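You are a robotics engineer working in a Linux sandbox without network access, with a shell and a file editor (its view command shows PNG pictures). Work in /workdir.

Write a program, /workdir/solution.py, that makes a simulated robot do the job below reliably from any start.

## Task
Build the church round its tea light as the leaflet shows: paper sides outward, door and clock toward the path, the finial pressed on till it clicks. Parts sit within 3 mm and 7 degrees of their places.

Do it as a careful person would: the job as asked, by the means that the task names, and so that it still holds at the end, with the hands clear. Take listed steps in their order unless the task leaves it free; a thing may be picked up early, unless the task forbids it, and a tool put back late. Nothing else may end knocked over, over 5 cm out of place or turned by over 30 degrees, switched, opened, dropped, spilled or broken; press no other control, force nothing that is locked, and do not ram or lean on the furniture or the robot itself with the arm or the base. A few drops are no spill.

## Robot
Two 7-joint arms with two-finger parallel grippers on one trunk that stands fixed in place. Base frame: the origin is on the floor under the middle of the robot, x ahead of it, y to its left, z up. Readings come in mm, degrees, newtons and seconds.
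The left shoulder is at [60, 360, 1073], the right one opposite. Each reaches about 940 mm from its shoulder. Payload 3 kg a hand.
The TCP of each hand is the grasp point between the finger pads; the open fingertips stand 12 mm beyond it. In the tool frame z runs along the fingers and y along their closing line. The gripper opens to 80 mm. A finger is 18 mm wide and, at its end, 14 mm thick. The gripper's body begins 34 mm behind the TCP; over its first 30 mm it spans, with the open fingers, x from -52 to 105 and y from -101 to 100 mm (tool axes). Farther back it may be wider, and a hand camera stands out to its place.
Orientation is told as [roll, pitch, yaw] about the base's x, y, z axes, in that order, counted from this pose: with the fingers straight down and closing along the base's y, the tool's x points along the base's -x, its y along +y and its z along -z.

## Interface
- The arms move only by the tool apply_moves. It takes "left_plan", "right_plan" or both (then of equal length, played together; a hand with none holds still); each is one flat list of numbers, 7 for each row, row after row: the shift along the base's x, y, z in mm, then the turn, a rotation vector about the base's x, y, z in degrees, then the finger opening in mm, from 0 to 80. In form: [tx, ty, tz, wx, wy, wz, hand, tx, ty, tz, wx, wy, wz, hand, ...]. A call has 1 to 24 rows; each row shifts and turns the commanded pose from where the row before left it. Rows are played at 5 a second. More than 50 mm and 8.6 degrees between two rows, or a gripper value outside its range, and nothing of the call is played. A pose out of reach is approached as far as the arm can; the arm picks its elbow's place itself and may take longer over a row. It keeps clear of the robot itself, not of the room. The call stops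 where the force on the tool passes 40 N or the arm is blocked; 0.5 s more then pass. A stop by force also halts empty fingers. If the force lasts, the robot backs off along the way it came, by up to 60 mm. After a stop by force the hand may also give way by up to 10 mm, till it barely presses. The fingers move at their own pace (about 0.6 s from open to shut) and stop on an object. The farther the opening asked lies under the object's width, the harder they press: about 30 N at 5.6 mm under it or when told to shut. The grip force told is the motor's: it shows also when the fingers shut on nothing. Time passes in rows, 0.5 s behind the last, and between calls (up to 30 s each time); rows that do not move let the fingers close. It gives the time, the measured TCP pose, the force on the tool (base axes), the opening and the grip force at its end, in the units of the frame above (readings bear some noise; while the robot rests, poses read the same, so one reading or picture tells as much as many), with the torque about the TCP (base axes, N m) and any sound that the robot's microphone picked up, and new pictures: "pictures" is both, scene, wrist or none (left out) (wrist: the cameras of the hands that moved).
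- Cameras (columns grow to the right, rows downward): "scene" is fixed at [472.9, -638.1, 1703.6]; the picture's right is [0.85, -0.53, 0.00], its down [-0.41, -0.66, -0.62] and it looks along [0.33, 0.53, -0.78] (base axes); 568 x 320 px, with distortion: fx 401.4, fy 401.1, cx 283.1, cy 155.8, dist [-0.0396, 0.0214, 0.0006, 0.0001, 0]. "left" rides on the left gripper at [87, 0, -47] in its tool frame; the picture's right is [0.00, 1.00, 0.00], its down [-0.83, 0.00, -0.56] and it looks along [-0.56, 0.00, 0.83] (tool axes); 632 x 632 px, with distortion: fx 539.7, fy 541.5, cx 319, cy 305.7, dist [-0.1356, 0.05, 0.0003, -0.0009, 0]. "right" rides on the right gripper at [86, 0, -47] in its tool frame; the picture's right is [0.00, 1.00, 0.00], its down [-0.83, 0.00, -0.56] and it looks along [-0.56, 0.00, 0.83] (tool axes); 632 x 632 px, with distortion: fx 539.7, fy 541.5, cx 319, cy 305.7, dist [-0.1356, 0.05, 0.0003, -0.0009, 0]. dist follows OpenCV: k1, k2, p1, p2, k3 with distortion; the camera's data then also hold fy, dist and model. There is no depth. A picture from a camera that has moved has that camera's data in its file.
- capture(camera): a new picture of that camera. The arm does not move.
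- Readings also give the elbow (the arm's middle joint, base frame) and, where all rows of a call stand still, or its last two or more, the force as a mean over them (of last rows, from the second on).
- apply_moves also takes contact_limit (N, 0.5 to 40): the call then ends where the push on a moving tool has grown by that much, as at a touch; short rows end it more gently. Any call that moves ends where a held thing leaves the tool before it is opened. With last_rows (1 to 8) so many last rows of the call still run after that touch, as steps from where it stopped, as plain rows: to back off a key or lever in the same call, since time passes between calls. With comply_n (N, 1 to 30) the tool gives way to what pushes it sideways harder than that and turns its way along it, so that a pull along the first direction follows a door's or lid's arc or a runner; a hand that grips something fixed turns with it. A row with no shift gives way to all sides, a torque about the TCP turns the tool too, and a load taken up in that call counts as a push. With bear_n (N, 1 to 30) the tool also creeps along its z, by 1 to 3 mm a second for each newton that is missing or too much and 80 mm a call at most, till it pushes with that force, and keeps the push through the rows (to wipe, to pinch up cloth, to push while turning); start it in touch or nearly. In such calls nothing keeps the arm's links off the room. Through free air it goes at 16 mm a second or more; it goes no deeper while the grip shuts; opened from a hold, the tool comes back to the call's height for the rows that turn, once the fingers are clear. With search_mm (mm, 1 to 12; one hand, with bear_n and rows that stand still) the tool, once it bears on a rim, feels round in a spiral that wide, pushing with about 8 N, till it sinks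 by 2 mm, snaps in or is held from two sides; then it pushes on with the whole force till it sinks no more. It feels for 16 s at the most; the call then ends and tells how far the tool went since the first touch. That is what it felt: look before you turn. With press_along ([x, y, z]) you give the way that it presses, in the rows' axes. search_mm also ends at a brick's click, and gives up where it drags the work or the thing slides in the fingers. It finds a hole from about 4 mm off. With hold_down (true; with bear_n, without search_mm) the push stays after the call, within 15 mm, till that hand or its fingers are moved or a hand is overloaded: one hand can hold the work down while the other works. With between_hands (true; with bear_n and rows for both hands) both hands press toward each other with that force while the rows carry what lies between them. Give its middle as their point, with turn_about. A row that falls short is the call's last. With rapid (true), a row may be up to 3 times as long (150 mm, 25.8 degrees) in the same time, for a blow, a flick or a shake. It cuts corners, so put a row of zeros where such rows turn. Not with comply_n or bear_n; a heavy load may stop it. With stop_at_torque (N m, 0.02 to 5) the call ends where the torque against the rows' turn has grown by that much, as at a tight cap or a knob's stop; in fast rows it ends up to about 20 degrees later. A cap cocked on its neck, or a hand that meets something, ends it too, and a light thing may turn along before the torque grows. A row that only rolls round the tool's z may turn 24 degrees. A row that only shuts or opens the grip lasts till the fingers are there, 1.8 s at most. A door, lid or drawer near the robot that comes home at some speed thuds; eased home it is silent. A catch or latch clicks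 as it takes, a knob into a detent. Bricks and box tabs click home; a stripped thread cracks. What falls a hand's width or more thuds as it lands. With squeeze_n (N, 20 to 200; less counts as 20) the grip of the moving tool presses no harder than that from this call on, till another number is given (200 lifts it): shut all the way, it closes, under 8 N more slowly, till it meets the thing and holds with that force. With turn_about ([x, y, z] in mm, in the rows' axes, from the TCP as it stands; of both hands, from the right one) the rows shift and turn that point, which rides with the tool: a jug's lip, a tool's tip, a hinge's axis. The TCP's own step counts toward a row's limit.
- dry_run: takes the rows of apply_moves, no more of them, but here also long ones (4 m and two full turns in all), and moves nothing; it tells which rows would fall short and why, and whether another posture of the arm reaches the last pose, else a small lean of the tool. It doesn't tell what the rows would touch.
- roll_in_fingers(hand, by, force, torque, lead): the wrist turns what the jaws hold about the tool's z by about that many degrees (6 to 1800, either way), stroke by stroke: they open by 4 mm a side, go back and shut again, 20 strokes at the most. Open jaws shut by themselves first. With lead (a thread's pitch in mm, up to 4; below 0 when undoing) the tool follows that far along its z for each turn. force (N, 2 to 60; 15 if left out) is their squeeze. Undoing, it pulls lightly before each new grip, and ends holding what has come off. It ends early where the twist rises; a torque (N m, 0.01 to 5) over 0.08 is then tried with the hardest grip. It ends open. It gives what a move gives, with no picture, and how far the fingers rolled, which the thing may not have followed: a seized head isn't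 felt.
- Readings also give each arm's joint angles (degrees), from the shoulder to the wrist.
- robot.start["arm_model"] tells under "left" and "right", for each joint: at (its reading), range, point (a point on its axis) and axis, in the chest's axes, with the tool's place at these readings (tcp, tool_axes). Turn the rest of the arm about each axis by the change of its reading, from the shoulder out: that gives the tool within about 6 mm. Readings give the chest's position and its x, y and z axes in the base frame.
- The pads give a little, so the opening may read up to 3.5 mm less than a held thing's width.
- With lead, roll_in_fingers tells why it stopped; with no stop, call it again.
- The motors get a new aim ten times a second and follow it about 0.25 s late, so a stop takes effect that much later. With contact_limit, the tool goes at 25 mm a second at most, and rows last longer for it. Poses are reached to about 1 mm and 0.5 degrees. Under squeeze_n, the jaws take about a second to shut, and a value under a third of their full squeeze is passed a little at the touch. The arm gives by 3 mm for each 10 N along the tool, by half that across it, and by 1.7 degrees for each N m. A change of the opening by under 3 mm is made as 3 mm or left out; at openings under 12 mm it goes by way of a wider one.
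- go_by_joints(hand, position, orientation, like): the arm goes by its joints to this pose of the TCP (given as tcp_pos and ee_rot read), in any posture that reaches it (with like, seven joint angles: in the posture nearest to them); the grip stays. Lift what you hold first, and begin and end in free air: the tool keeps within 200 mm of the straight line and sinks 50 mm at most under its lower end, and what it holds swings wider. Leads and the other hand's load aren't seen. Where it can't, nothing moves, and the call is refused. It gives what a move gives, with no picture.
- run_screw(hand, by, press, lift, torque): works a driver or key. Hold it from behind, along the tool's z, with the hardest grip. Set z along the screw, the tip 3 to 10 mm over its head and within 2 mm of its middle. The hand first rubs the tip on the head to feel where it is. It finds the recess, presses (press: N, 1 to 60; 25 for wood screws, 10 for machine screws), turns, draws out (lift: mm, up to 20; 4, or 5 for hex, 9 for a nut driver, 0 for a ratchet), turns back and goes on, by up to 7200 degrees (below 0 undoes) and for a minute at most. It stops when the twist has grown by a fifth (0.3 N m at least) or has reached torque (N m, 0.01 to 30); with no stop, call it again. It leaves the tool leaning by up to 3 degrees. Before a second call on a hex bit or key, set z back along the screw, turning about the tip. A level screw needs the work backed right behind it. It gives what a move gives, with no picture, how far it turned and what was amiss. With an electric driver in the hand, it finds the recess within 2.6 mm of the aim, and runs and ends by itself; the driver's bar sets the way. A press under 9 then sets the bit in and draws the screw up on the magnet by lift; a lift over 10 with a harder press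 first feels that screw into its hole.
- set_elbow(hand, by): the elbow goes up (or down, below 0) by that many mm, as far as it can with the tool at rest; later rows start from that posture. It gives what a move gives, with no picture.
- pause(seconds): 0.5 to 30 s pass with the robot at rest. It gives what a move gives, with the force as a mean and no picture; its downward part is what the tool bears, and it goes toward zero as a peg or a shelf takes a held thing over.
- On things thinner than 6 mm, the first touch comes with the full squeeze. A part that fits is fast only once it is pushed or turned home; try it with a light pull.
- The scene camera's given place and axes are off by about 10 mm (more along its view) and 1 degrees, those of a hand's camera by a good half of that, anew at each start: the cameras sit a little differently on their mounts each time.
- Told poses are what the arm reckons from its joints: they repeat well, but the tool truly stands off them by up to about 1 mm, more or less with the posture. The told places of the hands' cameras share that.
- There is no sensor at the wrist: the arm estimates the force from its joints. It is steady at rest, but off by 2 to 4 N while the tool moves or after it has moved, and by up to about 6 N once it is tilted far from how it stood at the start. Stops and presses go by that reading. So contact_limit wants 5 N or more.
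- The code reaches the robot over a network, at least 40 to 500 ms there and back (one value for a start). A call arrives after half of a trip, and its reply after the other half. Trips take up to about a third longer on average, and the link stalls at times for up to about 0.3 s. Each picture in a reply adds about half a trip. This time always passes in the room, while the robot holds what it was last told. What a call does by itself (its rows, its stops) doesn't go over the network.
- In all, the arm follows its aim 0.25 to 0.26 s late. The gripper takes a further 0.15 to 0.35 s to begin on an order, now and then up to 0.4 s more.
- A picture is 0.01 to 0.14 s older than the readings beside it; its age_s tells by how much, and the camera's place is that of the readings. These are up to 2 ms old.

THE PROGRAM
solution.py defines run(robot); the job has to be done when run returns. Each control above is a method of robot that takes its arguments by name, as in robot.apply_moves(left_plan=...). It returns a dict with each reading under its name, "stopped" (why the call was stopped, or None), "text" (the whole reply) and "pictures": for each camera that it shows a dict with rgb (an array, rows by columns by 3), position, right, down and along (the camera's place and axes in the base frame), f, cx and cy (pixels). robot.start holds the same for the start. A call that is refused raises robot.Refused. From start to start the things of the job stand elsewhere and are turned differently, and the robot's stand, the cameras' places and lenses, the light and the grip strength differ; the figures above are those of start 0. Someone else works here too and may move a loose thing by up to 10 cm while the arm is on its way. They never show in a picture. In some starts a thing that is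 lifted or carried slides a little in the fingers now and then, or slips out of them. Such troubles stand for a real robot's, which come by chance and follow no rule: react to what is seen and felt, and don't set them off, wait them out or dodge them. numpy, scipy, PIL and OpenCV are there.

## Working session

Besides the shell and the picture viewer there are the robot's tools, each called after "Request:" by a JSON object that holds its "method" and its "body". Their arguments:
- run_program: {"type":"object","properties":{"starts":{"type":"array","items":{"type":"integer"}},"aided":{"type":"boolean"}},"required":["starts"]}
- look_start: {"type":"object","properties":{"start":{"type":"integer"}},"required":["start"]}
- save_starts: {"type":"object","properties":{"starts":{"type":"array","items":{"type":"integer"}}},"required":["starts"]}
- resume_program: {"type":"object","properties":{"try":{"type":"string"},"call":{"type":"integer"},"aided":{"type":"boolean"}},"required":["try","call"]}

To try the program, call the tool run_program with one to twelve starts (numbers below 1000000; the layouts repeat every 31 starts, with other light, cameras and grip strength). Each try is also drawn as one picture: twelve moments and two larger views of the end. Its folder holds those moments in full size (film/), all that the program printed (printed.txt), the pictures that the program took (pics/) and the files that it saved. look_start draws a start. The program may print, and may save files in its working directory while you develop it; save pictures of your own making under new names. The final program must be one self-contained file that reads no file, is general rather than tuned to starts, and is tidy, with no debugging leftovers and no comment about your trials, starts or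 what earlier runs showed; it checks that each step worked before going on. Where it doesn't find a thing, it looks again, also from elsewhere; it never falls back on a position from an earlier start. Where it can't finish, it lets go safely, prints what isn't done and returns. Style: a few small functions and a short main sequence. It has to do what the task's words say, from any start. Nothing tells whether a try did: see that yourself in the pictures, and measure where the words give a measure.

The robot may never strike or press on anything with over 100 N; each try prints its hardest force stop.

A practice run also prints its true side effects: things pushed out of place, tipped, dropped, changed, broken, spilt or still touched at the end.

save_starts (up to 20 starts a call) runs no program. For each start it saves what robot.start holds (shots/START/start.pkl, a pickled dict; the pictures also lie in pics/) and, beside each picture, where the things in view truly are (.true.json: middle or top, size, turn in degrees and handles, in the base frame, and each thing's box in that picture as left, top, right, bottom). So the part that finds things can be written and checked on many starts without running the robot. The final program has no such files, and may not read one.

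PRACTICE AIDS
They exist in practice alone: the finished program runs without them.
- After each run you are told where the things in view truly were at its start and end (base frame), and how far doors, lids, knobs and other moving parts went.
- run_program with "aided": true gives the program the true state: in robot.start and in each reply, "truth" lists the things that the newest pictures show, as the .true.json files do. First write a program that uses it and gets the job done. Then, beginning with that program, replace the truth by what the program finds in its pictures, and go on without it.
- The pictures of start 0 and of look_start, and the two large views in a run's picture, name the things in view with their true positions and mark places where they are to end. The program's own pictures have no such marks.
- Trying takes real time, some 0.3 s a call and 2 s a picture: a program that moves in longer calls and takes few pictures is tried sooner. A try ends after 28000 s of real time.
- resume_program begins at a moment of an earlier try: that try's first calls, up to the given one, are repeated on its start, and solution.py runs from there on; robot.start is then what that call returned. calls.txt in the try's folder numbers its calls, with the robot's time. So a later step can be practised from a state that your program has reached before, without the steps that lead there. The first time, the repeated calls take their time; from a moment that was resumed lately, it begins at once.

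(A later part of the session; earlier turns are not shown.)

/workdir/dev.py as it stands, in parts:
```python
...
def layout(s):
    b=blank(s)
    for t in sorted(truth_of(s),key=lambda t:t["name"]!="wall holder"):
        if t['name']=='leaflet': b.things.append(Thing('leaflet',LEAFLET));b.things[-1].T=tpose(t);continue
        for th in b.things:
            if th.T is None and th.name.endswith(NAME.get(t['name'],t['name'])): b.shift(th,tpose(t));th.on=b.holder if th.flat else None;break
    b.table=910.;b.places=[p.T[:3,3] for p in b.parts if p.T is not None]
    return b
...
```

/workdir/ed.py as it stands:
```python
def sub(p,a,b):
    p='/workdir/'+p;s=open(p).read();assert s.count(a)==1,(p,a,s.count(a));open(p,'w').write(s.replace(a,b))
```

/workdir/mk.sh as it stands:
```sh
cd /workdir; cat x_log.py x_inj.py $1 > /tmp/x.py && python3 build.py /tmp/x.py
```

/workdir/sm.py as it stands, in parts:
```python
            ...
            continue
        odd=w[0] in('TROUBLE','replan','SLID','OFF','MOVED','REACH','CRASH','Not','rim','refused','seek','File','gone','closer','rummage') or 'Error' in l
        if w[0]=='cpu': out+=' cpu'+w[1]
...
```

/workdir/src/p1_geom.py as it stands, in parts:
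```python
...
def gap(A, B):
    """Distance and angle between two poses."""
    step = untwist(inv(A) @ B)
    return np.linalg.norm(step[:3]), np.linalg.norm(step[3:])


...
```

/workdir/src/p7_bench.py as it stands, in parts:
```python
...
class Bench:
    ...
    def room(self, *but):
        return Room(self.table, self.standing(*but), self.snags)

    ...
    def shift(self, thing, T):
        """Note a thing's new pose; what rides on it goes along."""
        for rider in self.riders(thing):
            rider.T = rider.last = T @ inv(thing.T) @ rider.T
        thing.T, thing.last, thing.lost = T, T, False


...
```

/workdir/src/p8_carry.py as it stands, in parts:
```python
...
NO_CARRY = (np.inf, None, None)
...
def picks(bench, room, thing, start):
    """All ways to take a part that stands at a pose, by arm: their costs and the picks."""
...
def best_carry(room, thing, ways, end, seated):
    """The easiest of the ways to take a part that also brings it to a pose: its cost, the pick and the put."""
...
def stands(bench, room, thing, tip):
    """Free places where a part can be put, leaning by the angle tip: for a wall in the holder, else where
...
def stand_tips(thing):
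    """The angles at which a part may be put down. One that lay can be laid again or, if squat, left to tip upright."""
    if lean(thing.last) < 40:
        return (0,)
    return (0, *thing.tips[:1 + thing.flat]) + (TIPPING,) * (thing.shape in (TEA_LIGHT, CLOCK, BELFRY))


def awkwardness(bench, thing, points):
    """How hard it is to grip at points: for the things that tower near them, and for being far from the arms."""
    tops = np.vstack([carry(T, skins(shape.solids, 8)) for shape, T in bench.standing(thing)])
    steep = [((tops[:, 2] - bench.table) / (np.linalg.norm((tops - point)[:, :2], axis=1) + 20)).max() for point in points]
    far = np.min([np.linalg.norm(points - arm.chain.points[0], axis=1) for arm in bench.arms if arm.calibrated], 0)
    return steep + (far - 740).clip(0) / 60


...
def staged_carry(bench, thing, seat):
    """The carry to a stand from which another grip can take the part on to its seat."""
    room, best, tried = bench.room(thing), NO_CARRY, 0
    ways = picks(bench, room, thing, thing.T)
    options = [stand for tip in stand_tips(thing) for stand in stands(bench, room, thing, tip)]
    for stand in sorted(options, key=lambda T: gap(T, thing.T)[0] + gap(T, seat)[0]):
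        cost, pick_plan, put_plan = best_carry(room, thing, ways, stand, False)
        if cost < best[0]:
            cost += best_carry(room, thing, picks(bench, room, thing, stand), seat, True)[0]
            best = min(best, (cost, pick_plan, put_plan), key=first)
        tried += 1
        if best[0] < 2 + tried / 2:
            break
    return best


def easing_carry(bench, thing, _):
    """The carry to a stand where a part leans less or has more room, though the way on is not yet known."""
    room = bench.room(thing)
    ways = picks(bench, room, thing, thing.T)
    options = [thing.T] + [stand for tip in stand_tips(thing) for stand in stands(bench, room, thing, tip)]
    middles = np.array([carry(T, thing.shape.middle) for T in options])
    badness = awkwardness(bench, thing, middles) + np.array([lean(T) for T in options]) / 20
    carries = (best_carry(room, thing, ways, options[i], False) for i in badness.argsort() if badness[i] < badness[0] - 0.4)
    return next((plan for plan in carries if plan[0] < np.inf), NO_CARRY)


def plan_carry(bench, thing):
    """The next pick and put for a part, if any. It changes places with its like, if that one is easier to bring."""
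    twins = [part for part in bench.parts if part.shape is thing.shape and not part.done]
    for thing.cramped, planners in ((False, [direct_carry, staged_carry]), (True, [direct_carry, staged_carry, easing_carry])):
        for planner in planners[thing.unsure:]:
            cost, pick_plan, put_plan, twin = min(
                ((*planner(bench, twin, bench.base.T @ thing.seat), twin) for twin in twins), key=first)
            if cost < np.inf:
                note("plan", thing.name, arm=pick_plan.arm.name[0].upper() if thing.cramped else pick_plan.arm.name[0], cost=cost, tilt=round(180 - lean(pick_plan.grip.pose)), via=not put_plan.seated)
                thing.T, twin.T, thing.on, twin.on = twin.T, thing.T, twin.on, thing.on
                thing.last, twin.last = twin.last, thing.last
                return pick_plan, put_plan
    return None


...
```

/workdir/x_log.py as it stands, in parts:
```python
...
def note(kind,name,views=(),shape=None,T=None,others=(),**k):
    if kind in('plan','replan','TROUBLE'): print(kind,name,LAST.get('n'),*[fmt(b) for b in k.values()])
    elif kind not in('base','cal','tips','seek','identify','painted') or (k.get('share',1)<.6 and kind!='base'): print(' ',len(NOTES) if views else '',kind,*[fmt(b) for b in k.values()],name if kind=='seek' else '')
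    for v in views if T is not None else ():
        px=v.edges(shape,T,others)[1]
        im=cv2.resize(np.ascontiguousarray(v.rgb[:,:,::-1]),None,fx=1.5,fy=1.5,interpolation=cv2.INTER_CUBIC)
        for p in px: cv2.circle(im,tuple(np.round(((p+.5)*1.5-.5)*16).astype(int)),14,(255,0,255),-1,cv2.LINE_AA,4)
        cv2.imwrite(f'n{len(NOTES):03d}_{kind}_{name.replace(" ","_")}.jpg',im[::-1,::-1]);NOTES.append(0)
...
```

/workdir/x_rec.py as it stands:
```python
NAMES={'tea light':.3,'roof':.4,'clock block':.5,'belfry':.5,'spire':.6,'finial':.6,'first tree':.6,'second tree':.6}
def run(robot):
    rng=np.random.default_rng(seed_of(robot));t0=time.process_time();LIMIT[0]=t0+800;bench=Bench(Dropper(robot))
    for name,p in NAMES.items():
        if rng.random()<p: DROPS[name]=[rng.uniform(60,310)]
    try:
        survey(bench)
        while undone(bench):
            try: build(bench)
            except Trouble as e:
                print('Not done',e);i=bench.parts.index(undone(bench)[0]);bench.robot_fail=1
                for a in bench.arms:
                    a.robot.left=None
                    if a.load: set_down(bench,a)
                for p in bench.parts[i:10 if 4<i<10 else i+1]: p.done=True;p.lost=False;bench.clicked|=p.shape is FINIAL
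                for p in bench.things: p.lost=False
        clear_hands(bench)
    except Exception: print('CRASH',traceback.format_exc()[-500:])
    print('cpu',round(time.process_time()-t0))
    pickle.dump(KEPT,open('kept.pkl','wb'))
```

```bash
cd /workdir && python3 - <<'E'
from ed import sub
sub('src/p8_carry.py','''    room, best, tried = bench.room(thing), NO_CARRY, 0
    ways = picks(bench, room, thing, thing.T)
    options = [stand for tip in stand_tips(thing) for stand in stands(bench, room, thing, tip)]
    for stand in sorted(options, key=lambda T: gap(T, thing.T)[0] + gap(T, seat)[0]):
        cost, pick_plan, put_plan = best_carry(room, thing, ways, stand, False)
        if cost < best[0]:
            cost += best_carry(room, thing, picks(bench, room, thing, stand), seat, True)[0]
            best = min(best, (cost, pick_plan, put_plan), key=first)
        tried += 1
        if best[0] < 2 + tried / 2:
            break
    return best
''','''    room, best, followed = bench.room(thing), NO_CARRY, 0
    ways = picks(bench, room, thing, thing.T)
    options = [stand for tip in stand_tips(thing) for stand in stands(bench, room, thing, tip)]
    for tried, stand in enumerate(sorted(options, key=lambda T: gap(T, thing.T)[0] + gap(T, seat)[0])):
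        cost, pick_plan, put_plan = best_carry(room, thing, ways, stand, False)
        if cost < best[0]:
            cost += best_carry(room, thing, picks(bench, room, thing, stand), seat, True)[0]
            best, followed = min(best, (cost, pick_plan, put_plan), key=first), followed + 1
        if best[0] < 2 + tried / 2 or followed > 40:
            break
    return best
''')
sub('src/p8_carry.py','''    steep = [((tops[:, 2] - bench.table) / (np.linalg.norm((tops - point)[:, :2], axis=1) + 20)).max() for point in points]
''','''    steep = [max((tops[:, 2] - bench.table) / (np.hypot(*(tops - point)[:, :2].T) + 20)) for point in points]
''')
sub('src/p8_carry.py','''    carries = (best_carry(room, thing, ways, options[i], False) for i in badness.argsort() if badness[i] < badness[0] - 0.4)
    return next((plan for plan in carries if plan[0] < np.inf), NO_CARRY)
''','''    better = [options[i] for i in badness.argsort() if badness[i] < badness[0] - 0.4]
    carries = (best_carry(room, thing, ways, stand, False) for stand in better)
    return next((plan for plan in carries if plan[0] < np.inf), NO_CARRY)
''')
sub('src/p8_carry.py','''    for thing.cramped, planners in ((False, [direct_carry, staged_carry]), (True, [direct_carry, staged_carry, easing_carry])):
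        for planner in planners[thing.unsure:]:
''','''    for cramped in (False, True):
        thing.cramped = cramped
        for planner in [direct_carry] * (not thing.unsure) + [staged_carry] + [easing_carry] * cramped:
''')
sub('x_log.py',"if kind in('plan','replan','TROUBLE')","if kind in('plan','replan','TROUBLE','push')")
sub('sm.py',"'closer','rummage') or","'closer','rummage','push','INJECT') or")
sub('sm.py',"x[:520]","x[:640]")
sub('x_rec.py',"rng.uniform(60,310)","rng.uniform(50,450)")
sub('x_rec.py',"NAMES={'tea light':.3,'roof':.4,'clock block':.5,'belfry':.5,'spire':.6,'finial':.6,'first tree':.6,'second tree':.6}","NAMES={'tea light':.7,'roof':.5,'clock block':.6,'belfry':.6,'spire':.6,'finial':.6,'first tree':.5,'second tree':.5}")
E
cat > t16.py <<'E'
from dev import *
for s in range(int(sys.argv[1]),31,2):
    b=layout(s);out='';t=time.time()
    if any(p.T is None for p in b.parts): print(s,'incomplete');continue
    for p in b.parts:
        for k in range(3):
            r=plan_carry(b,p)
            if not r: out+=f' {p.name}:FAIL';break
            if p.cramped: out+=f' {p.name}:*'
            b.shift(p,r[1].end)
            if r[1].seated: break
            out+=f' {p.name}:via'
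        b.shift(p,b.base.T@p.seat);p.on=b.base;p.done=True
    print(s,out,round(time.time()-t),flush=True)
E
(OMP_NUM_THREADS=1 timeout 400 python3 t16.py 0 > my/f1.txt 2>&1 &) ; OMP_NUM_THREADS=1 timeout 400 python3 t16.py 1 > my/f2.txt 2>&1; sleep 10; cat my/f1.txt my/f2.txt | sort -n | cut -c1-130 | tr '\n' ';'; sh mk.sh x_rec.py
```

```text
;0  5;1  4;2  4;3  4;4  4;5  4;6  4;7  4;8  second window wall:via blue window gable:via 6;9  first tree:via 9;10  5;11  4;12  4;13  5;14  3;15 incomplete;16  2;17  blue window gable:via 3;18  3;19 incomplete;20  3;20 12 tea light 90  push[-18. -30.] FAIL 7;21  blue window gable:via first tree:via 5;22  3;23  3;24  3;25  3;26  3;27  2;28  2;29  2;30  2;2092 lines
```

Request:
{"method": "run_program", "body": {"starts": [0,1,2,3,5,9,11,12,19,21], "aided": true}}

```text
start 0: the program ran to its end; ended at 2279 s after 1202 calls; force stops 0; side effects: church spire on the floor; picture: runs/042_start0/film.png
truly, at the start (base frame, mm): church base middle [652.0, -32.0, 951.0], turned -90.0 degrees; battery tea light middle [562.0, -196.0, 928.0], turned 26.0 degrees; window wall middle [598.0, 233.0, 949.0], turned -115.0 degrees; window wall middle [636.0, 215.0, 949.0], turned -115.0 degrees; red door gable middle [674.0, 197.0, 975.0], turned -115.0 degrees; blue window gable middle [712.0, 180.0, 975.0], turned -115.0 degrees; church roof middle [705.0, -244.0, 955.0], turned -90.0 degrees; clock block middle [767.0, -363.0, 929.0], turned 34.0 degrees; belfry middle [632.0, -359.0, 934.0], turned 50.0 degrees; spire middle [896.0, -335.0, 941.0], turned -126.0 degrees; snowy tree middle [682.0, 354.0, 957.0], turned 13.0 degrees; snowy tree middle [753.0, 300.0, 957.0], turned 166.0 degrees;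 finial middle [818.0, -332.0, 919.0], turned -25.0 degrees; wall holder middle [655.0, 206.0, 919.0], turned -115.0 degrees; leaflet middle [1005.0, -51.0, 1043.0], turned -84.0 degrees
truly, at the end (base frame, mm): church base middle [652.0, -32.0, 951.0], turned -90.0 degrees; window wall middle [652.0, -80.0, 963.0], turned 0.0 degrees; window wall middle [651.0, 17.0, 963.0], turned -180.0 degrees; red door gable middle [600.0, -32.0, 989.0], turned -90.0 degrees; church roof middle [652.0, -32.0, 1040.0], turned -90.0 degrees; clock block middle [627.0, -32.0, 1097.0], turned -90.0 degrees; belfry middle [627.0, -31.0, 1132.0], turned 179.0 degrees; spire middle [507.0, -8.0, 12.0], turned 125.0 degrees; snowy tree middle [622.0, 67.0, 970.0], turned -63.0 degrees; snowy tree middle [622.0, -130.0, 970.0], turned -135.0 degrees; finial middle [818.0, -332.0, 919.0], turned -25.0 degrees; red mailer front wall middle [325.0, 558.0, 911.0], turned to 0.0 degrees (shut 90.0, open 0.0); red mailer right front ear middle [409.0, 475.0, 911.0], turned to -0.0 degrees (shut 90.0, open 0.0); red mailer middle [387.0, 620.0, 911.0], turned -45.0 degrees; red mailer right outer wall middle [480.0, 527.0, 911.0], turned to -0.0 degrees (shut 90.0, open 0.0); red mailer left front ear middle [241.0, 643.0, 911.0], turned to -0.0 degrees (shut 90.0, open 0.0)
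truly, parts that move: red mailer front wall turns from 90 (shut) to 0 (open) degrees: 0 at the start, 0 to 0 on the way, 0 at the end; red mailer right front ear turns from 90 (shut) to 0 (open) degrees: -0 at the start, -0 to -0 on the way, -0 at the end; red mailer right inner wall turns from 90 (shut) to 0 (open) degrees: 0 at the start, 0 to 0 on the way, 0 at the end; red mailer right outer wall turns from 90 (shut) to 0 (open) degrees: -0 at the start, -0 to -0 on the way, -0 at the end; red mailer back wall turns from 90 (shut) to 0 (open) degrees: -0 at the start, -0 to -0 on the way, -0 at the end; red mailer right wall top turns from 90 (shut) to 0 (open) degrees: 0 at the start, 0 to 0 on the way, 0 at the end; red mailer left front ear turns from 90 (shut) to 0 (open) degrees: -0 at the start, -0 to -0 on the way, -0 at the end

start 1: the program ran to its end; ended at 2197 s after 1125 calls; force stops 0; side effects: none; picture: runs/042_start1/film.png
truly, at the start (base frame, mm): church base middle [652.0, -32.0, 951.0], turned -90.0 degrees; battery tea light middle [574.0, -212.0, 928.0], turned -55.0 degrees; window wall middle [595.0, 201.0, 949.0], turned -105.0 degrees; window wall middle [636.0, 190.0, 949.0], turned -105.0 degrees; red door gable middle [676.0, 180.0, 975.0], turned -105.0 degrees; blue window gable middle [717.0, 169.0, 975.0], turned -105.0 degrees; church roof middle [705.0, -244.0, 955.0], turned -90.0 degrees; clock block middle [603.0, -293.0, 929.0], turned -56.0 degrees; belfry middle [848.0, -353.0, 934.0], turned 95.0 degrees; spire middle [662.0, -385.0, 941.0], turned -133.0 degrees; snowy tree middle [689.0, 370.0, 957.0], turned 101.0 degrees; snowy tree middle [847.0, 113.0, 957.0], turned -171.0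 degrees; finial middle [776.0, -449.0, 919.0], turned 138.0 degrees; wall holder middle [656.0, 185.0, 919.0], turned -105.0 degrees; house ornament middle [551.0, 354.0, 919.0], turned -40.0 degrees; glitter tin middle [620.0, 422.0, 919.0], turned -45.0 degrees
truly, at the end (base frame, mm): church base middle [652.0, -32.0, 951.0], turned -90.0 degrees; window wall middle [651.0, 17.0, 963.0], turned -180.0 degrees; red door gable middle [600.0, -31.0, 989.0], turned -90.0 degrees; church roof middle [652.0, -31.0, 1040.0], turned -90.0 degrees; clock block middle [627.0, -32.0, 1097.0], turned -90.0 degrees; belfry middle [627.0, -32.0, 1132.0], turned -90.0 degrees; spire middle [542.0, -574.0, 752.0], turned 56.0 degrees; snowy tree middle [622.0, 67.0, 970.0], turned 113.0 degrees; snowy tree middle [622.0, -130.0, 970.0], turned -96.0 degrees; finial middle [776.0, -449.0, 919.0], turned 138.0 degrees; red mailer front wall middle [325.0, 558.0, 911.0], turned to 0.0 degrees (shut 90.0, open 0.0); red mailer right front ear middle [409.0, 475.0, 911.0], turned to -0.0 degrees (shut 90.0, open 0.0); red mailer middle [387.0, 620.0, 911.0], turned -45.0 degrees; red mailer right outer wall middle [480.0, 527.0, 911.0], turned to -0.0 degrees (shut 90.0, open 0.0); red mailer left front ear middle [241.0, 643.0, 911.0], turned to -0.0 degrees (shut 90.0, open 0.0); red mailer right wall top middle [507.0, 500.0, 911.0], turned to 0.0 degrees (shut 90.0, open 0.0)
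truly, parts that move: red mailer right inner wall turns from 90 (shut) to 0 (open) degrees: 0 at the start, 0 to 0 on the way, 0 at the end; red mailer front wall turns from 90 (shut) to 0 (open) degrees: 0 at the start, 0 to 0 on the way, 0 at the end; red mailer right outer wall turns from 90 (shut) to 0 (open) degrees: -0 at the start, -0 to -0 on the way, -0 at the end; red mailer right wall top turns from 90 (shut) to 0 (open) degrees: 0 at the start, 0 to 0 on the way, 0 at the end; red mailer right front ear turns from 90 (shut) to 0 (open) degrees: -0 at the start, -0 to -0 on the way, -0 at the end; red mailer left front ear turns from 90 (shut) to 0 (open) degrees: -0 at the start, -0 to -0 on the way, -0 at the end

start 2: the program ran to its end; ended at 2427 s after 1155 calls; force stops 0; side effects: church belfry on the floor; picture: runs/042_start2/film.png
truly, at the start (base frame, mm): church base middle [652.0, -32.0, 951.0], turned -90.0 degrees; battery tea light middle [707.0, -375.0, 928.0], turned 99.0 degrees; window wall middle [593.0, 178.0, 949.0], turned -93.0 degrees; window wall middle [635.0, 175.0, 949.0], turned -93.0 degrees; red door gable middle [677.0, 173.0, 975.0], turned -93.0 degrees; blue window gable middle [719.0, 171.0, 975.0], turned -93.0 degrees; church roof middle [748.0, -209.0, 955.0], turned -71.0 degrees; clock block middle [559.0, -210.0, 929.0], turned -61.0 degrees; belfry middle [575.0, -284.0, 934.0], turned 117.0 degrees; spire middle [660.0, -319.0, 941.0], turned 104.0 degrees; snowy tree middle [796.0, 113.0, 957.0], turned -48.0 degrees; snowy tree middle [754.0, 278.0, 957.0], turned -147.0 degrees; finial middle [817.0, -359.0, 919.0], turned -12.0 degrees; wall holder middle [656.0,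 174.0, 919.0], turned -93.0 degrees; house ornament middle [551.0, 354.0, 919.0], turned -40.0 degrees
truly, at the end (base frame, mm): church base middle [652.0, -32.0, 951.0], turned -90.0 degrees; battery tea light middle [563.0, -307.0, 928.0], turned 7.0 degrees; window wall middle [652.0, -80.0, 963.0], turned 0.0 degrees; red door gable middle [600.0, -31.0, 989.0], turned -90.0 degrees; church roof middle [652.0, -31.0, 1041.0], turned -90.0 degrees; clock block middle [559.0, -210.0, 929.0], turned -61.0 degrees; spire middle [609.0, -325.0, 941.0], turned 105.0 degrees; snowy tree middle [796.0, 113.0, 957.0], turned -48.0 degrees; snowy tree middle [754.0, 278.0, 957.0], turned -147.0 degrees; finial middle [817.0, -359.0, 919.0], turned -12.0 degrees; red mailer front wall middle [325.0, 558.0, 911.0], turned to 0.0 degrees (shut 90.0, open 0.0); red mailer right front ear middle [409.0, 475.0, 911.0], turned to -0.0 degrees (shut 90.0, open 0.0); red mailer middle [387.0, 620.0, 911.0], turned -45.0 degrees; red mailer right outer wall middle [480.0, 527.0, 911.0], turned to -0.0 degrees (shut 90.0, open 0.0); red mailer right wall top middle [507.0, 500.0, 911.0], turned to 0.0 degrees (shut 90.0, open 0.0); red mailer back wall middle [449.0, 683.0, 911.0], turned to -0.0 degrees (shut 90.0, open 0.0)
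truly, parts that move: red mailer front wall turns from 90 (shut) to 0 (open) degrees: 0 at the start, 0 to 0 on the way, 0 at the end; red mailer back wall turns from 90 (shut) to 0 (open) degrees: -0 at the start, -0 to -0 on the way, -0 at the end; red mailer right back ear turns from 90 (shut) to 0 (open) degrees: 0 at the start, 0 to 0 on the way, 0 at the end; red mailer right front ear turns from 90 (shut) to 0 (open) degrees: -0 at the start, -0 to -0 on the way, -0 at the end; red mailer right inner wall turns from 90 (shut) to 0 (open) degrees: 0 at the start, 0 to 0 on the way, 0 at the end; red mailer right lid wing turns from 90 (shut) to 0 (open) degrees: 0 at the start, 0 to 0 on the way, 0 at the end; red mailer right outer wall turns from 90 (shut) to 0 (open) degrees: -0 at the start, -0 to -0 on the way, -0 at the end; red mailer right wall top turns from 90 (shut) to 0 (open) degrees: 0 at the start, 0 to 0 on the way, 0 at the end

start 3: the program ran to its end; ended at 1754 s after 860 calls; force stops 0; side effects: none; picture: runs/042_start3/film.png
truly, at the start (base frame, mm): church base middle [652.0, -32.0, 951.0], turned -90.0 degrees; battery tea light middle [743.0, -458.0, 928.0], turned 88.0 degrees; window wall middle [591.0, 185.0, 949.0], turned -90.0 degrees; window wall middle [633.0, 185.0, 949.0], turned -90.0 degrees; red door gable middle [675.0, 185.0, 975.0], turned -90.0 degrees; blue window gable middle [717.0, 186.0, 975.0], turned -90.0 degrees; church roof middle [728.0, -244.0, 955.0], turned -81.0 degrees; clock block middle [587.0, -275.0, 929.0], turned -82.0 degrees; belfry middle [595.0, -345.0, 934.0], turned -95.0 degrees; spire middle [820.0, -399.0, 941.0], turned 42.0 degrees; snowy tree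 middle [785.0, 383.0, 957.0], turned 137.0 degrees; snowy tree middle [791.0, 115.0, 957.0], turned -77.0 degrees; finial middle [662.0, -443.0, 919.0], turned -178.0 degrees; wall holder middle [654.0, 185.0, 919.0], turned -90.0 degrees
truly, at the end (base frame, mm): church base middle [652.0, -32.0, 951.0], turned -90.0 degrees; battery tea light middle [716.0, -446.0, 929.0], turned -170.0 degrees; window wall middle [652.0, 16.0, 963.0], turned -180.0 degrees; red door gable middle [600.0, -31.0, 989.0], turned -90.0 degrees; church roof middle [652.0, -31.0, 1040.0], turned -90.0 degrees; clock block middle [627.0, -31.0, 1097.0], turned -90.0 degrees; belfry middle [626.0, -31.0, 1132.0], turned -180.0 degrees; spire middle [626.0, -31.0, 1179.0], turned 0.0 degrees; snowy tree middle [621.0, -130.0, 970.0], turned -164.0 degrees; snowy tree middle [622.0, 66.0, 970.0], turned -76.0 degrees; finial middle [626.0, -31.0, 1218.0], turned -45.0 degrees; red mailer right front ear middle [409.0, 475.0, 911.0], turned to -0.0 degrees (shut 90.0, open 0.0); red mailer right outer wall middle [480.0, 527.0, 911.0], turned to -0.0 degrees (shut 90.0, open 0.0); red mailer right wall top middle [507.0, 500.0, 911.0], turned to 0.0 degrees (shut 90.0, open 0.0); red mailer right inner wall middle [533.0, 474.0, 911.0], turned to 0.0 degrees (shut 90.0, open 0.0); red mailer right back ear middle [532.0, 598.0, 911.0], turned to 0.0 degrees (shut 90.0, open 0.0)
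truly, parts that move: red mailer right inner wall turns from 90 (shut) to 0 (open) degrees: 0 at the start, 0 to 0 on the way, 0 at the end; red mailer right front ear turns from 90 (shut) to 0 (open) degrees: -0 at the start, -0 to -0 on the way, -0 at the end; red mailer right outer wall turns from 90 (shut) to 0 (open) degrees: -0 at the start, -0 to -0 on the way, -0 at the end; red mailer right wall top turns from 90 (shut) to 0 (open) degrees: 0 at the start, 0 to 0 on the way, 0 at the end; red mailer front wall turns from 90 (shut) to 0 (open) degrees: 0 at the start, 0 to 0 on the way, 0 at the end; red mailer right back ear turns from 90 (shut) to 0 (open) degrees: 0 at the start, 0 to 0 on the way, 0 at the end

start 5: the program ran to its end; ended at 1485 s after 771 calls; force stops 0; side effects: none; picture: runs/042_start5/film.png
truly, at the start (base frame, mm): church base middle [652.0, -32.0, 951.0], turned -90.0 degrees; battery tea light middle [561.0, -189.0, 928.0], turned 66.0 degrees; window wall middle [592.0, 180.0, 949.0], turned -83.0 degrees; window wall middle [633.0, 185.0, 949.0], turned -83.0 degrees; red door gable middle [675.0, 190.0, 975.0], turned -83.0 degrees; blue window gable middle [717.0, 195.0, 975.0], turned -83.0 degrees; church roof middle [780.0, -270.0, 955.0], turned 27.0 degrees; clock block middle [611.0, -252.0, 929.0], turned -55.0 degrees; belfry middle [663.0, -340.0, 934.0], turned 85.0 degrees; spire middle [870.0, -414.0, 941.0], turned 7.0 degrees; snowy tree middle [835.0, 270.0, 957.0], turned -42.0 degrees; snowy tree middle [754.0, 313.0, 957.0], turned 164.0 degrees; finial middle [728.0, -411.0, 919.0], turned 50.0 degrees; wall holder middle [654.0, 187.0, 919.0], turned -83.0 degrees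; house ornament middle [552.0, 354.0, 919.0], turned -40.0 degrees
truly, at the end (base frame, mm): church base middle [652.0, -32.0, 951.0], turned -90.0 degrees; window wall middle [652.0, -80.0, 963.0], turned 0.0 degrees; window wall middle [652.0, 16.0, 963.0], turned -180.0 degrees; red door gable middle [600.0, -32.0, 989.0], turned -90.0 degrees; church roof middle [653.0, -32.0, 1040.0], turned -90.0 degrees; clock block middle [628.0, -32.0, 1097.0], turned -90.0 degrees; belfry middle [628.0, -32.0, 1132.0], turned 91.0 degrees; spire middle [628.0, -32.0, 1179.0], turned 1.0 degrees; snowy tree middle [622.0, -130.0, 970.0], turned 19.0 degrees; snowy tree middle [622.0, 66.0, 970.0], turned -28.0 degrees; finial middle [628.0, -32.0, 1218.0], turned 13.0 degrees; red mailer front wall middle [325.0, 558.0, 911.0], turned to 0.0 degrees (shut 90.0, open 0.0); red mailer right front ear middle [410.0, 475.0, 911.0], turned to -0.0 degrees (shut 90.0, open 0.0); red mailer middle [387.0, 620.0, 911.0], turned -45.0 degrees; red mailer right outer wall middle [480.0, 526.0, 911.0], turned to -0.0 degrees (shut 90.0, open 0.0); red mailer left front ear middle [242.0, 643.0, 911.0], turned to -0.0 degrees (shut 90.0, open 0.0)
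truly, parts that move: red mailer right front ear turns from 90 (shut) to 0 (open) degrees: -0 at the start, -0 to -0 on the way, -0 at the end; red mailer right inner wall turns from 90 (shut) to 0 (open) degrees: 0 at the start, 0 to 0 on the way, 0 at the end; red mailer front wall turns from 90 (shut) to 0 (open) degrees: 0 at the start, 0 to 0 on the way, 0 at the end; red mailer right wall top turns from 90 (shut) to 0 (open) degrees: 0 at the start, 0 to 0 on the way, 0 at the end; red mailer right outer wall turns from 90 (shut) to 0 (open) degrees: -0 at the start, -0 to -0 on the way, -0 at the end; red mailer left front ear turns from 90 (shut) to 0 (open) degrees: -0 at the start, -0 to -0 on the way, -0 at the end

start 9: the program ran to its end; ended at 1605 s after 776 calls; force stops 0; side effects: none; picture: runs/042_start9/film.png
truly, at the start (base frame, mm): church base middle [711.0, -87.0, 951.0], turned -90.0 degrees; battery tea light middle [673.0, -432.0, 928.0], turned -32.0 degrees; window wall middle [633.0, 210.0, 949.0], turned -114.0 degrees; window wall middle [671.0, 193.0, 949.0], turned -114.0 degrees; red door gable middle [709.0, 176.0, 975.0], turned -114.0 degrees; blue window gable middle [748.0, 159.0, 975.0], turned -114.0 degrees; church roof middle [839.0, -320.0, 955.0], turned -48.0 degrees; clock block middle [909.0, -440.0, 929.0], turned -26.0 degrees; belfry middle [647.0, -284.0, 934.0], turned 14.0 degrees; spire middle [698.0, -360.0, 941.0], turned 5.0 degrees; snowy tree middle [854.0, 195.0, 957.0], turned -40.0 degrees; snowy tree middle [820.0, 298.0, 957.0], turned 29.0 degrees; finial middle [592.0, -307.0, 919.0], turned 137.0 degrees; wall holder middle [690.0, 184.0, 919.0], turned -114.0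 degrees; house ornament middle [587.0, 318.0, 919.0], turned -40.0 degrees; red mailer right inner wall middle [568.0, 439.0, 911.0], turned to 0.0 degrees (shut 90.0, open 0.0)
truly, at the end (base frame, mm): church base middle [711.0, -87.0, 951.0], turned -90.0 degrees; window wall middle [711.0, -135.0, 963.0], turned 0.0 degrees; window wall middle [710.0, -39.0, 963.0], turned 180.0 degrees; red door gable middle [659.0, -87.0, 989.0], turned -90.0 degrees; church roof middle [711.0, -87.0, 1040.0], turned -90.0 degrees; clock block middle [687.0, -87.0, 1097.0], turned -90.0 degrees; belfry middle [686.0, -87.0, 1132.0], turned -180.0 degrees; spire middle [686.0, -87.0, 1179.0], turned -90.0 degrees; snowy tree middle [681.0, 11.0, 970.0], turned -130.0 degrees; snowy tree middle [681.0, -185.0, 970.0], turned 73.0 degrees; finial middle [686.0, -87.0, 1218.0], turned -54.0 degrees; red mailer front wall middle [360.0, 523.0, 911.0], turned to 0.0 degrees (shut 90.0, open 0.0); red mailer left front ear middle [277.0, 608.0, 911.0], turned to -0.0 degrees (shut 90.0, open 0.0); red mailer middle [422.0, 585.0, 911.0], turned -45.0 degrees; red mailer right front ear middle [445.0, 439.0, 911.0], turned to -0.0 degrees (shut 90.0, open 0.0); red mailer left outer wall middle [328.0, 678.0, 911.0], turned to -0.0 degrees (shut 90.0, open 0.0)
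truly, parts that move: red mailer right inner wall turns from 90 (shut) to 0 (open) degrees: 0 at the start, 0 to 0 on the way, 0 at the end; red mailer right wall top turns from 90 (shut) to 0 (open) degrees: 0 at the start, 0 to 0 on the way, 0 at the end; red mailer left outer wall turns from 90 (shut) to 0 (open) degrees: -0 at the start, -0 to -0 on the way, -0 at the end; red mailer left wall top turns from 90 (shut) to 0 (open) degrees: 0 at the start, 0 to 0 on the way, 0 at the end; red mailer right outer wall turns from 90 (shut) to 0 (open) degrees: -0 at the start, -0 to -0 on the way, -0 at the end; red mailer right front ear turns from 90 (shut) to 0 (open) degrees: -0 at the start, -0 to -0 on the way, -0 at the end; red mailer front wall turns from 90 (shut) to 0 (open) degrees: 0 at the start, 0 to 0 on the way, 0 at the end; red mailer left front ear turns from 90 (shut) to 0 (open) degrees: -0 at the start, -0 to -0 on the way, -0 at the end

start 11: the program ran to its end; ended at 1207 s after 647 calls; force stops 0; side effects: none; picture: runs/042_start11/film.png
truly, at the start (base frame, mm): church base middle [652.0, -32.0, 951.0], turned -90.0 degrees; battery tea light middle [858.0, -337.0, 928.0], turned -164.0 degrees; window wall middle [625.0, 218.0, 949.0], turned -117.0 degrees; window wall middle [662.0, 198.0, 949.0], turned -117.0 degrees; red door gable middle [700.0, 179.0, 975.0], turned -117.0 degrees; blue window gable middle [737.0, 159.0, 975.0], turned -117.0 degrees; church roof middle [737.0, -256.0, 955.0], turned -106.0 degrees; clock block middle [559.0, -187.0, 929.0], turned -171.0 degrees; belfry middle [575.0, -287.0, 934.0], turned -86.0 degrees; spire middle [667.0, -383.0, 941.0], turned -75.0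 degrees; snowy tree middle [795.0, 243.0, 957.0], turned 136.0 degrees; snowy tree middle [876.0, 300.0, 957.0], turned -36.0 degrees; finial middle [831.0, -410.0, 919.0], turned -31.0 degrees; wall holder middle [681.0, 189.0, 919.0], turned -117.0 degrees; house ornament middle [551.0, 354.0, 919.0], turned -40.0 degrees
truly, at the end (base frame, mm): church base middle [652.0, -32.0, 951.0], turned -90.0 degrees; window wall middle [651.0, 17.0, 963.0], turned -180.0 degrees; red door gable middle [600.0, -32.0, 989.0], turned -90.0 degrees; church roof middle [652.0, -32.0, 1040.0], turned -90.0 degrees; clock block middle [628.0, -32.0, 1097.0], turned -90.0 degrees; belfry middle [627.0, -31.0, 1132.0], turned -179.0 degrees; spire middle [627.0, -31.0, 1179.0], turned 91.0 degrees; snowy tree middle [622.0, -130.0, 970.0], turned -164.0 degrees; snowy tree middle [622.0, 67.0, 970.0], turned -143.0 degrees; finial middle [627.0, -31.0, 1218.0], turned -144.0 degrees; red mailer right outer wall middle [480.0, 527.0, 911.0], turned to -0.0 degrees (shut 90.0, open 0.0); red mailer right wall top middle [507.0, 500.0, 911.0], turned to 0.0 degrees (shut 90.0, open 0.0); red mailer right inner wall middle [533.0, 474.0, 911.0], turned to 0.0 degrees (shut 90.0, open 0.0)
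truly, parts that move: red mailer right outer wall turns from 90 (shut) to 0 (open) degrees: -0 at the start, -0 to -0 on the way, -0 at the end; red mailer right wall top turns from 90 (shut) to 0 (open) degrees: 0 at the start, 0 to 0 on the way, 0 at the end; red mailer right inner wall turns from 90 (shut) to 0 (open) degrees: 0 at the start, 0 to 0 on the way, 0 at the end; red mailer front wall turns from 90 (shut) to 0 (open) degrees: 0 at the start, 0 to 0 on the way, 0 at the end; red mailer back wall turns from 90 (shut) to 0 (open) degrees: -0 at the start, -0 to -0 on the way, -0 at the end

start 12: the program ran to its end; ended at 2689 s after 1295 calls; force stops 0; side effects: none; picture: runs/042_start12/film.png
truly, at the start (base frame, mm): church base middle [652.0, -32.0, 951.0], turned -90.0 degrees; battery tea light middle [836.0, -348.0, 928.0], turned -127.0 degrees; window wall middle [618.0, 184.0, 949.0], turned -83.0 degrees; window wall middle [659.0, 189.0, 949.0], turned -83.0 degrees; red door gable middle [701.0, 194.0, 975.0], turned -83.0 degrees; blue window gable middle [743.0, 199.0, 975.0], turned -83.0 degrees; church roof middle [757.0, -226.0, 955.0], turned -76.0 degrees; clock block middle [608.0, -292.0, 929.0], turned -79.0 degrees; belfry middle [765.0, -455.0, 934.0], turned 13.0 degrees; spire middle [555.0, -206.0, 941.0], turned -157.0 degrees; snowy tree middle [812.0, 301.0, 957.0], turned -31.0 degrees; snowy tree middle [748.0, 364.0, 957.0], turned 126.0 degrees; finial middle [687.0, -424.0, 919.0], turned -41.0 degrees; wall holder middle [680.0, 191.0, 919.0], turned -83.0 degrees; house ornament middle [552.0, 354.0, 919.0], turned -40.0 degrees; glitter tin middle [620.0, 422.0, 919.0],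 turned -45.0 degrees
truly, at the end (base frame, mm): church base middle [652.0, -32.0, 951.0], turned -90.0 degrees; battery tea light middle [651.0, -32.0, 941.0], turned 135.0 degrees; window wall middle [652.0, 16.0, 963.0], turned -180.0 degrees; red door gable middle [599.0, -32.0, 989.0], turned -90.0 degrees; blue window gable middle [704.0, -32.0, 989.0], turned 90.0 degrees; church roof middle [665.0, -69.0, 1030.0], turned -66.0 degrees; clock block middle [608.0, -292.0, 929.0], turned -79.0 degrees; belfry middle [765.0, -455.0, 934.0], turned 13.0 degrees; spire middle [555.0, -206.0, 941.0], turned -157.0 degrees; snowy tree middle [622.0, -130.0, 970.0], turned -63.0 degrees; snowy tree middle [621.0, 67.0, 970.0], turned 120.0 degrees; finial middle [687.0, -424.0, 919.0], turned -41.0 degrees; red mailer right inner wall middle [533.0, 474.0, 911.0], turned to 0.0 degrees (shut 90.0, open 0.0)
truly, parts that move: red mailer right inner wall turns from 90 (shut) to 0 (open) degrees: 0 at the start, 0 to 0 on the way, 0 at the end; red mailer front wall turns from 90 (shut) to 0 (open) degrees: 0 at the start, 0 to 0 on the way, 0 at the end; red mailer right front ear turns from 90 (shut) to 0 (open) degrees: -0 at the start, -0 to -0 on the way, -0 at the end; red mailer right back ear turns from 90 (shut) to 0 (open) degrees: 0 at the start, 0 to 0 on the way, 0 at the end; red mailer right outer wall turns from 90 (shut) to 0 (open) degrees: -0 at the start, -0 to -0 on the way, -0 at the end; red mailer left front ear turns from 90 (shut) to 0 (open) degrees: -0 at the start, -0 to -0 on the way, -0 at the end; red mailer right wall top turns from 90 (shut) to 0 (open) degrees: 0 at the start, 0 to 0 on the way, 0 at the end

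start 19: the program ran to its end; ended at 1916 s after 1012 calls; force stops 0; side effects: church spire on the floor; picture: runs/042_start19/film.png
truly, at the start (base frame, mm): church base middle [338.0, -483.0, 951.0], turned -135.0 degrees; battery tea light middle [171.0, -559.0, 928.0], turned -90.0 degrees; window wall middle [456.0, -286.0, 949.0], turned -146.0 degrees; window wall middle [480.0, -321.0, 949.0], turned -146.0 degrees; red door gable middle [503.0, -355.0, 975.0], turned -146.0 degrees; blue window gable middle [527.0, -390.0, 975.0], turned -146.0 degrees; church roof middle [267.0, -682.0, 955.0], turned -140.0 degrees; clock block middle [286.0, -825.0, 929.0], turned 119.0 degrees; belfry middle [164.0, -858.0, 934.0], turned -171.0 degrees; spire middle [90.0, -638.0, 941.0], turned -28.0 degrees; snowy tree middle [738.0, -358.0, 957.0], turned -83.0 degrees; snowy tree middle [630.0, -304.0, 957.0], turned -43.0 degrees; red mailer right front ear middle [525.0, 46.0, 911.0], turned to -0.0 degrees (shut 90.0, open 0.0); house ornament middle [540.0, -140.0, 919.0], turned -85.0 degrees; red mailer right inner wall middle [612.0, -42.0, 911.0], turned to 0.0 degrees (shut 90.0, open 0.0); red mailer right wall top middle [612.0, -5.0, 911.0], turned to 0.0 degrees (shut 90.0, open 0.0)
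truly, at the end (base frame, mm): church base middle [339.0, -483.0, 951.0], turned -135.0 degrees; window wall middle [305.0, -517.0, 963.0], turned -45.0 degrees; church roof middle [339.0, -485.0, 1041.0], turned -135.0 degrees; clock block middle [322.0, -467.0, 1097.0], turned -135.0 degrees; belfry middle [322.0, -467.0, 1132.0], turned -135.0 degrees; snowy tree middle [738.0, -358.0, 957.0], turned -83.0 degrees; snowy tree middle [386.0, -393.0, 970.0], turned -14.0 degrees; leaflet middle [565.0, -726.0, 1043.0], turned -121.0 degrees
truly, parts that move: red mailer right front ear turns from 90 (shut) to 0 (open) degrees: -0 at the start, -0 to -0 on the way, -0 at the end; red mailer right inner wall turns from 90 (shut) to 0 (open) degrees: 0 at the start, 0 to 0 on the way, 0 at the end; red mailer right wall top turns from 90 (shut) to 0 (open) degrees: 0 at the start, 0 to 0 on the way, 0 at the end; red mailer left front ear turns from 90 (shut) to 0 (open) degrees: -0 at the start, -0 to -0 on the way, -0 at the end; red mailer left outer wall turns from 90 (shut) to 0 (open) degrees: -0 at the start, -0 to -0 on the way, -0 at the end; red mailer left wall top turns from 90 (shut) to 0 (open) degrees: 0 at the start, 0 to 0 on the way, 0 at the end

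start 21: the program ran to its end; ended at 1511 s after 945 calls; force stops 0; side effects: none; picture: runs/042_start21/film.png
truly, at the start (base frame, mm): church base middle [723.0, -103.0, 951.0], turned -90.0 degrees; battery tea light middle [658.0, -275.0, 928.0], turned -45.0 degrees; window wall middle [660.0, 107.0, 949.0], turned -90.0 degrees; window wall middle [702.0, 107.0, 949.0], turned -90.0 degrees; red door gable middle [744.0, 107.0, 975.0], turned -90.0 degrees; blue window gable middle [786.0, 107.0, 975.0], turned -90.0 degrees; church roof middle [789.0, -301.0, 955.0], turned -85.0 degrees; clock block middle [843.0, -535.0, 929.0], turned -56.0 degrees; belfry middle [624.0, -323.0, 934.0], turned -53.0 degrees; spire middle [870.0, -469.0, 941.0], turned -93.0 degrees; snowy tree middle [843.0, 282.0, 957.0], turned -62.0 degrees; snowy tree middle [738.0, 296.0, 957.0], turned -101.0 degrees; finial middle [797.0, -501.0, 919.0], turned 49.0 degrees; wall holder middle [723.0, 107.0, 919.0], turned -90.0 degrees; house ornament middle [622.0, 283.0, 919.0], turned -40.0 degrees; glitter tin middle [691.0, 351.0, 919.0], turned -45.0 degrees
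truly, at the end (base frame, mm): church base middle [723.0, -103.0, 951.0], turned -90.0 degrees; window wall middle [722.0, -151.0, 963.0], turned 0.0 degrees; church roof middle [723.0, -102.0, 1040.0], turned -90.0 degrees; clock block middle [698.0, -103.0, 1097.0], turned -90.0 degrees; belfry middle [698.0, -102.0, 1132.0], turned 180.0 degrees; spire middle [697.0, -102.0, 1179.0], turned -91.0 degrees; snowy tree middle [693.0, -5.0, 970.0], turned -119.0 degrees; snowy tree middle [693.0, -201.0, 970.0], turned -58.0 degrees; finial middle [697.0, -102.0, 1218.0], turned -103.0 degrees; red mailer front wall middle [395.0, 487.0, 911.0], turned to 0.0 degrees (shut 90.0, open 0.0); red mailer middle [457.0, 549.0, 911.0], turned -45.0 degrees; red mailer right front ear middle [480.0, 404.0, 911.0], turned to -0.0 degrees (shut 90.0, open 0.0); red mailer back wall middle [520.0, 612.0, 911.0], turned to -0.0 degrees (shut 90.0, open 0.0)
truly, parts that move: red mailer right inner wall turns from 90 (shut) to 0 (open) degrees: 0 at the start, 0 to 0 on the way, 0 at the end; red mailer right wall top turns from 90 (shut) to 0 (open) degrees: 0 at the start, 0 to 0 on the way, 0 at the end; red mailer front wall turns from 90 (shut) to 0 (open) degrees: 0 at the start, 0 to 0 on the way, 0 at the end; red mailer back wall turns from 90 (shut) to 0 (open) degrees: -0 at the start, -0 to -0 on the way, -0 at the end; red mailer right outer wall turns from 90 (shut) to 0 (open) degrees: -0 at the start, -0 to -0 on the way, -0 at the end; red mailer right front ear turns from 90 (shut) to 0 (open) degrees: -0 at the start, -0 to -0 on the way, -0 at the end; red mailer left front ear turns from 90 (shut) to 0 (open) degrees: -0 at the start, -0 to -0 on the way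, -0 at the end; red mailer right back ear turns from 90 (shut) to 0 (open) degrees: 0 at the start, 0 to 0 on the way, 0 at the end
```

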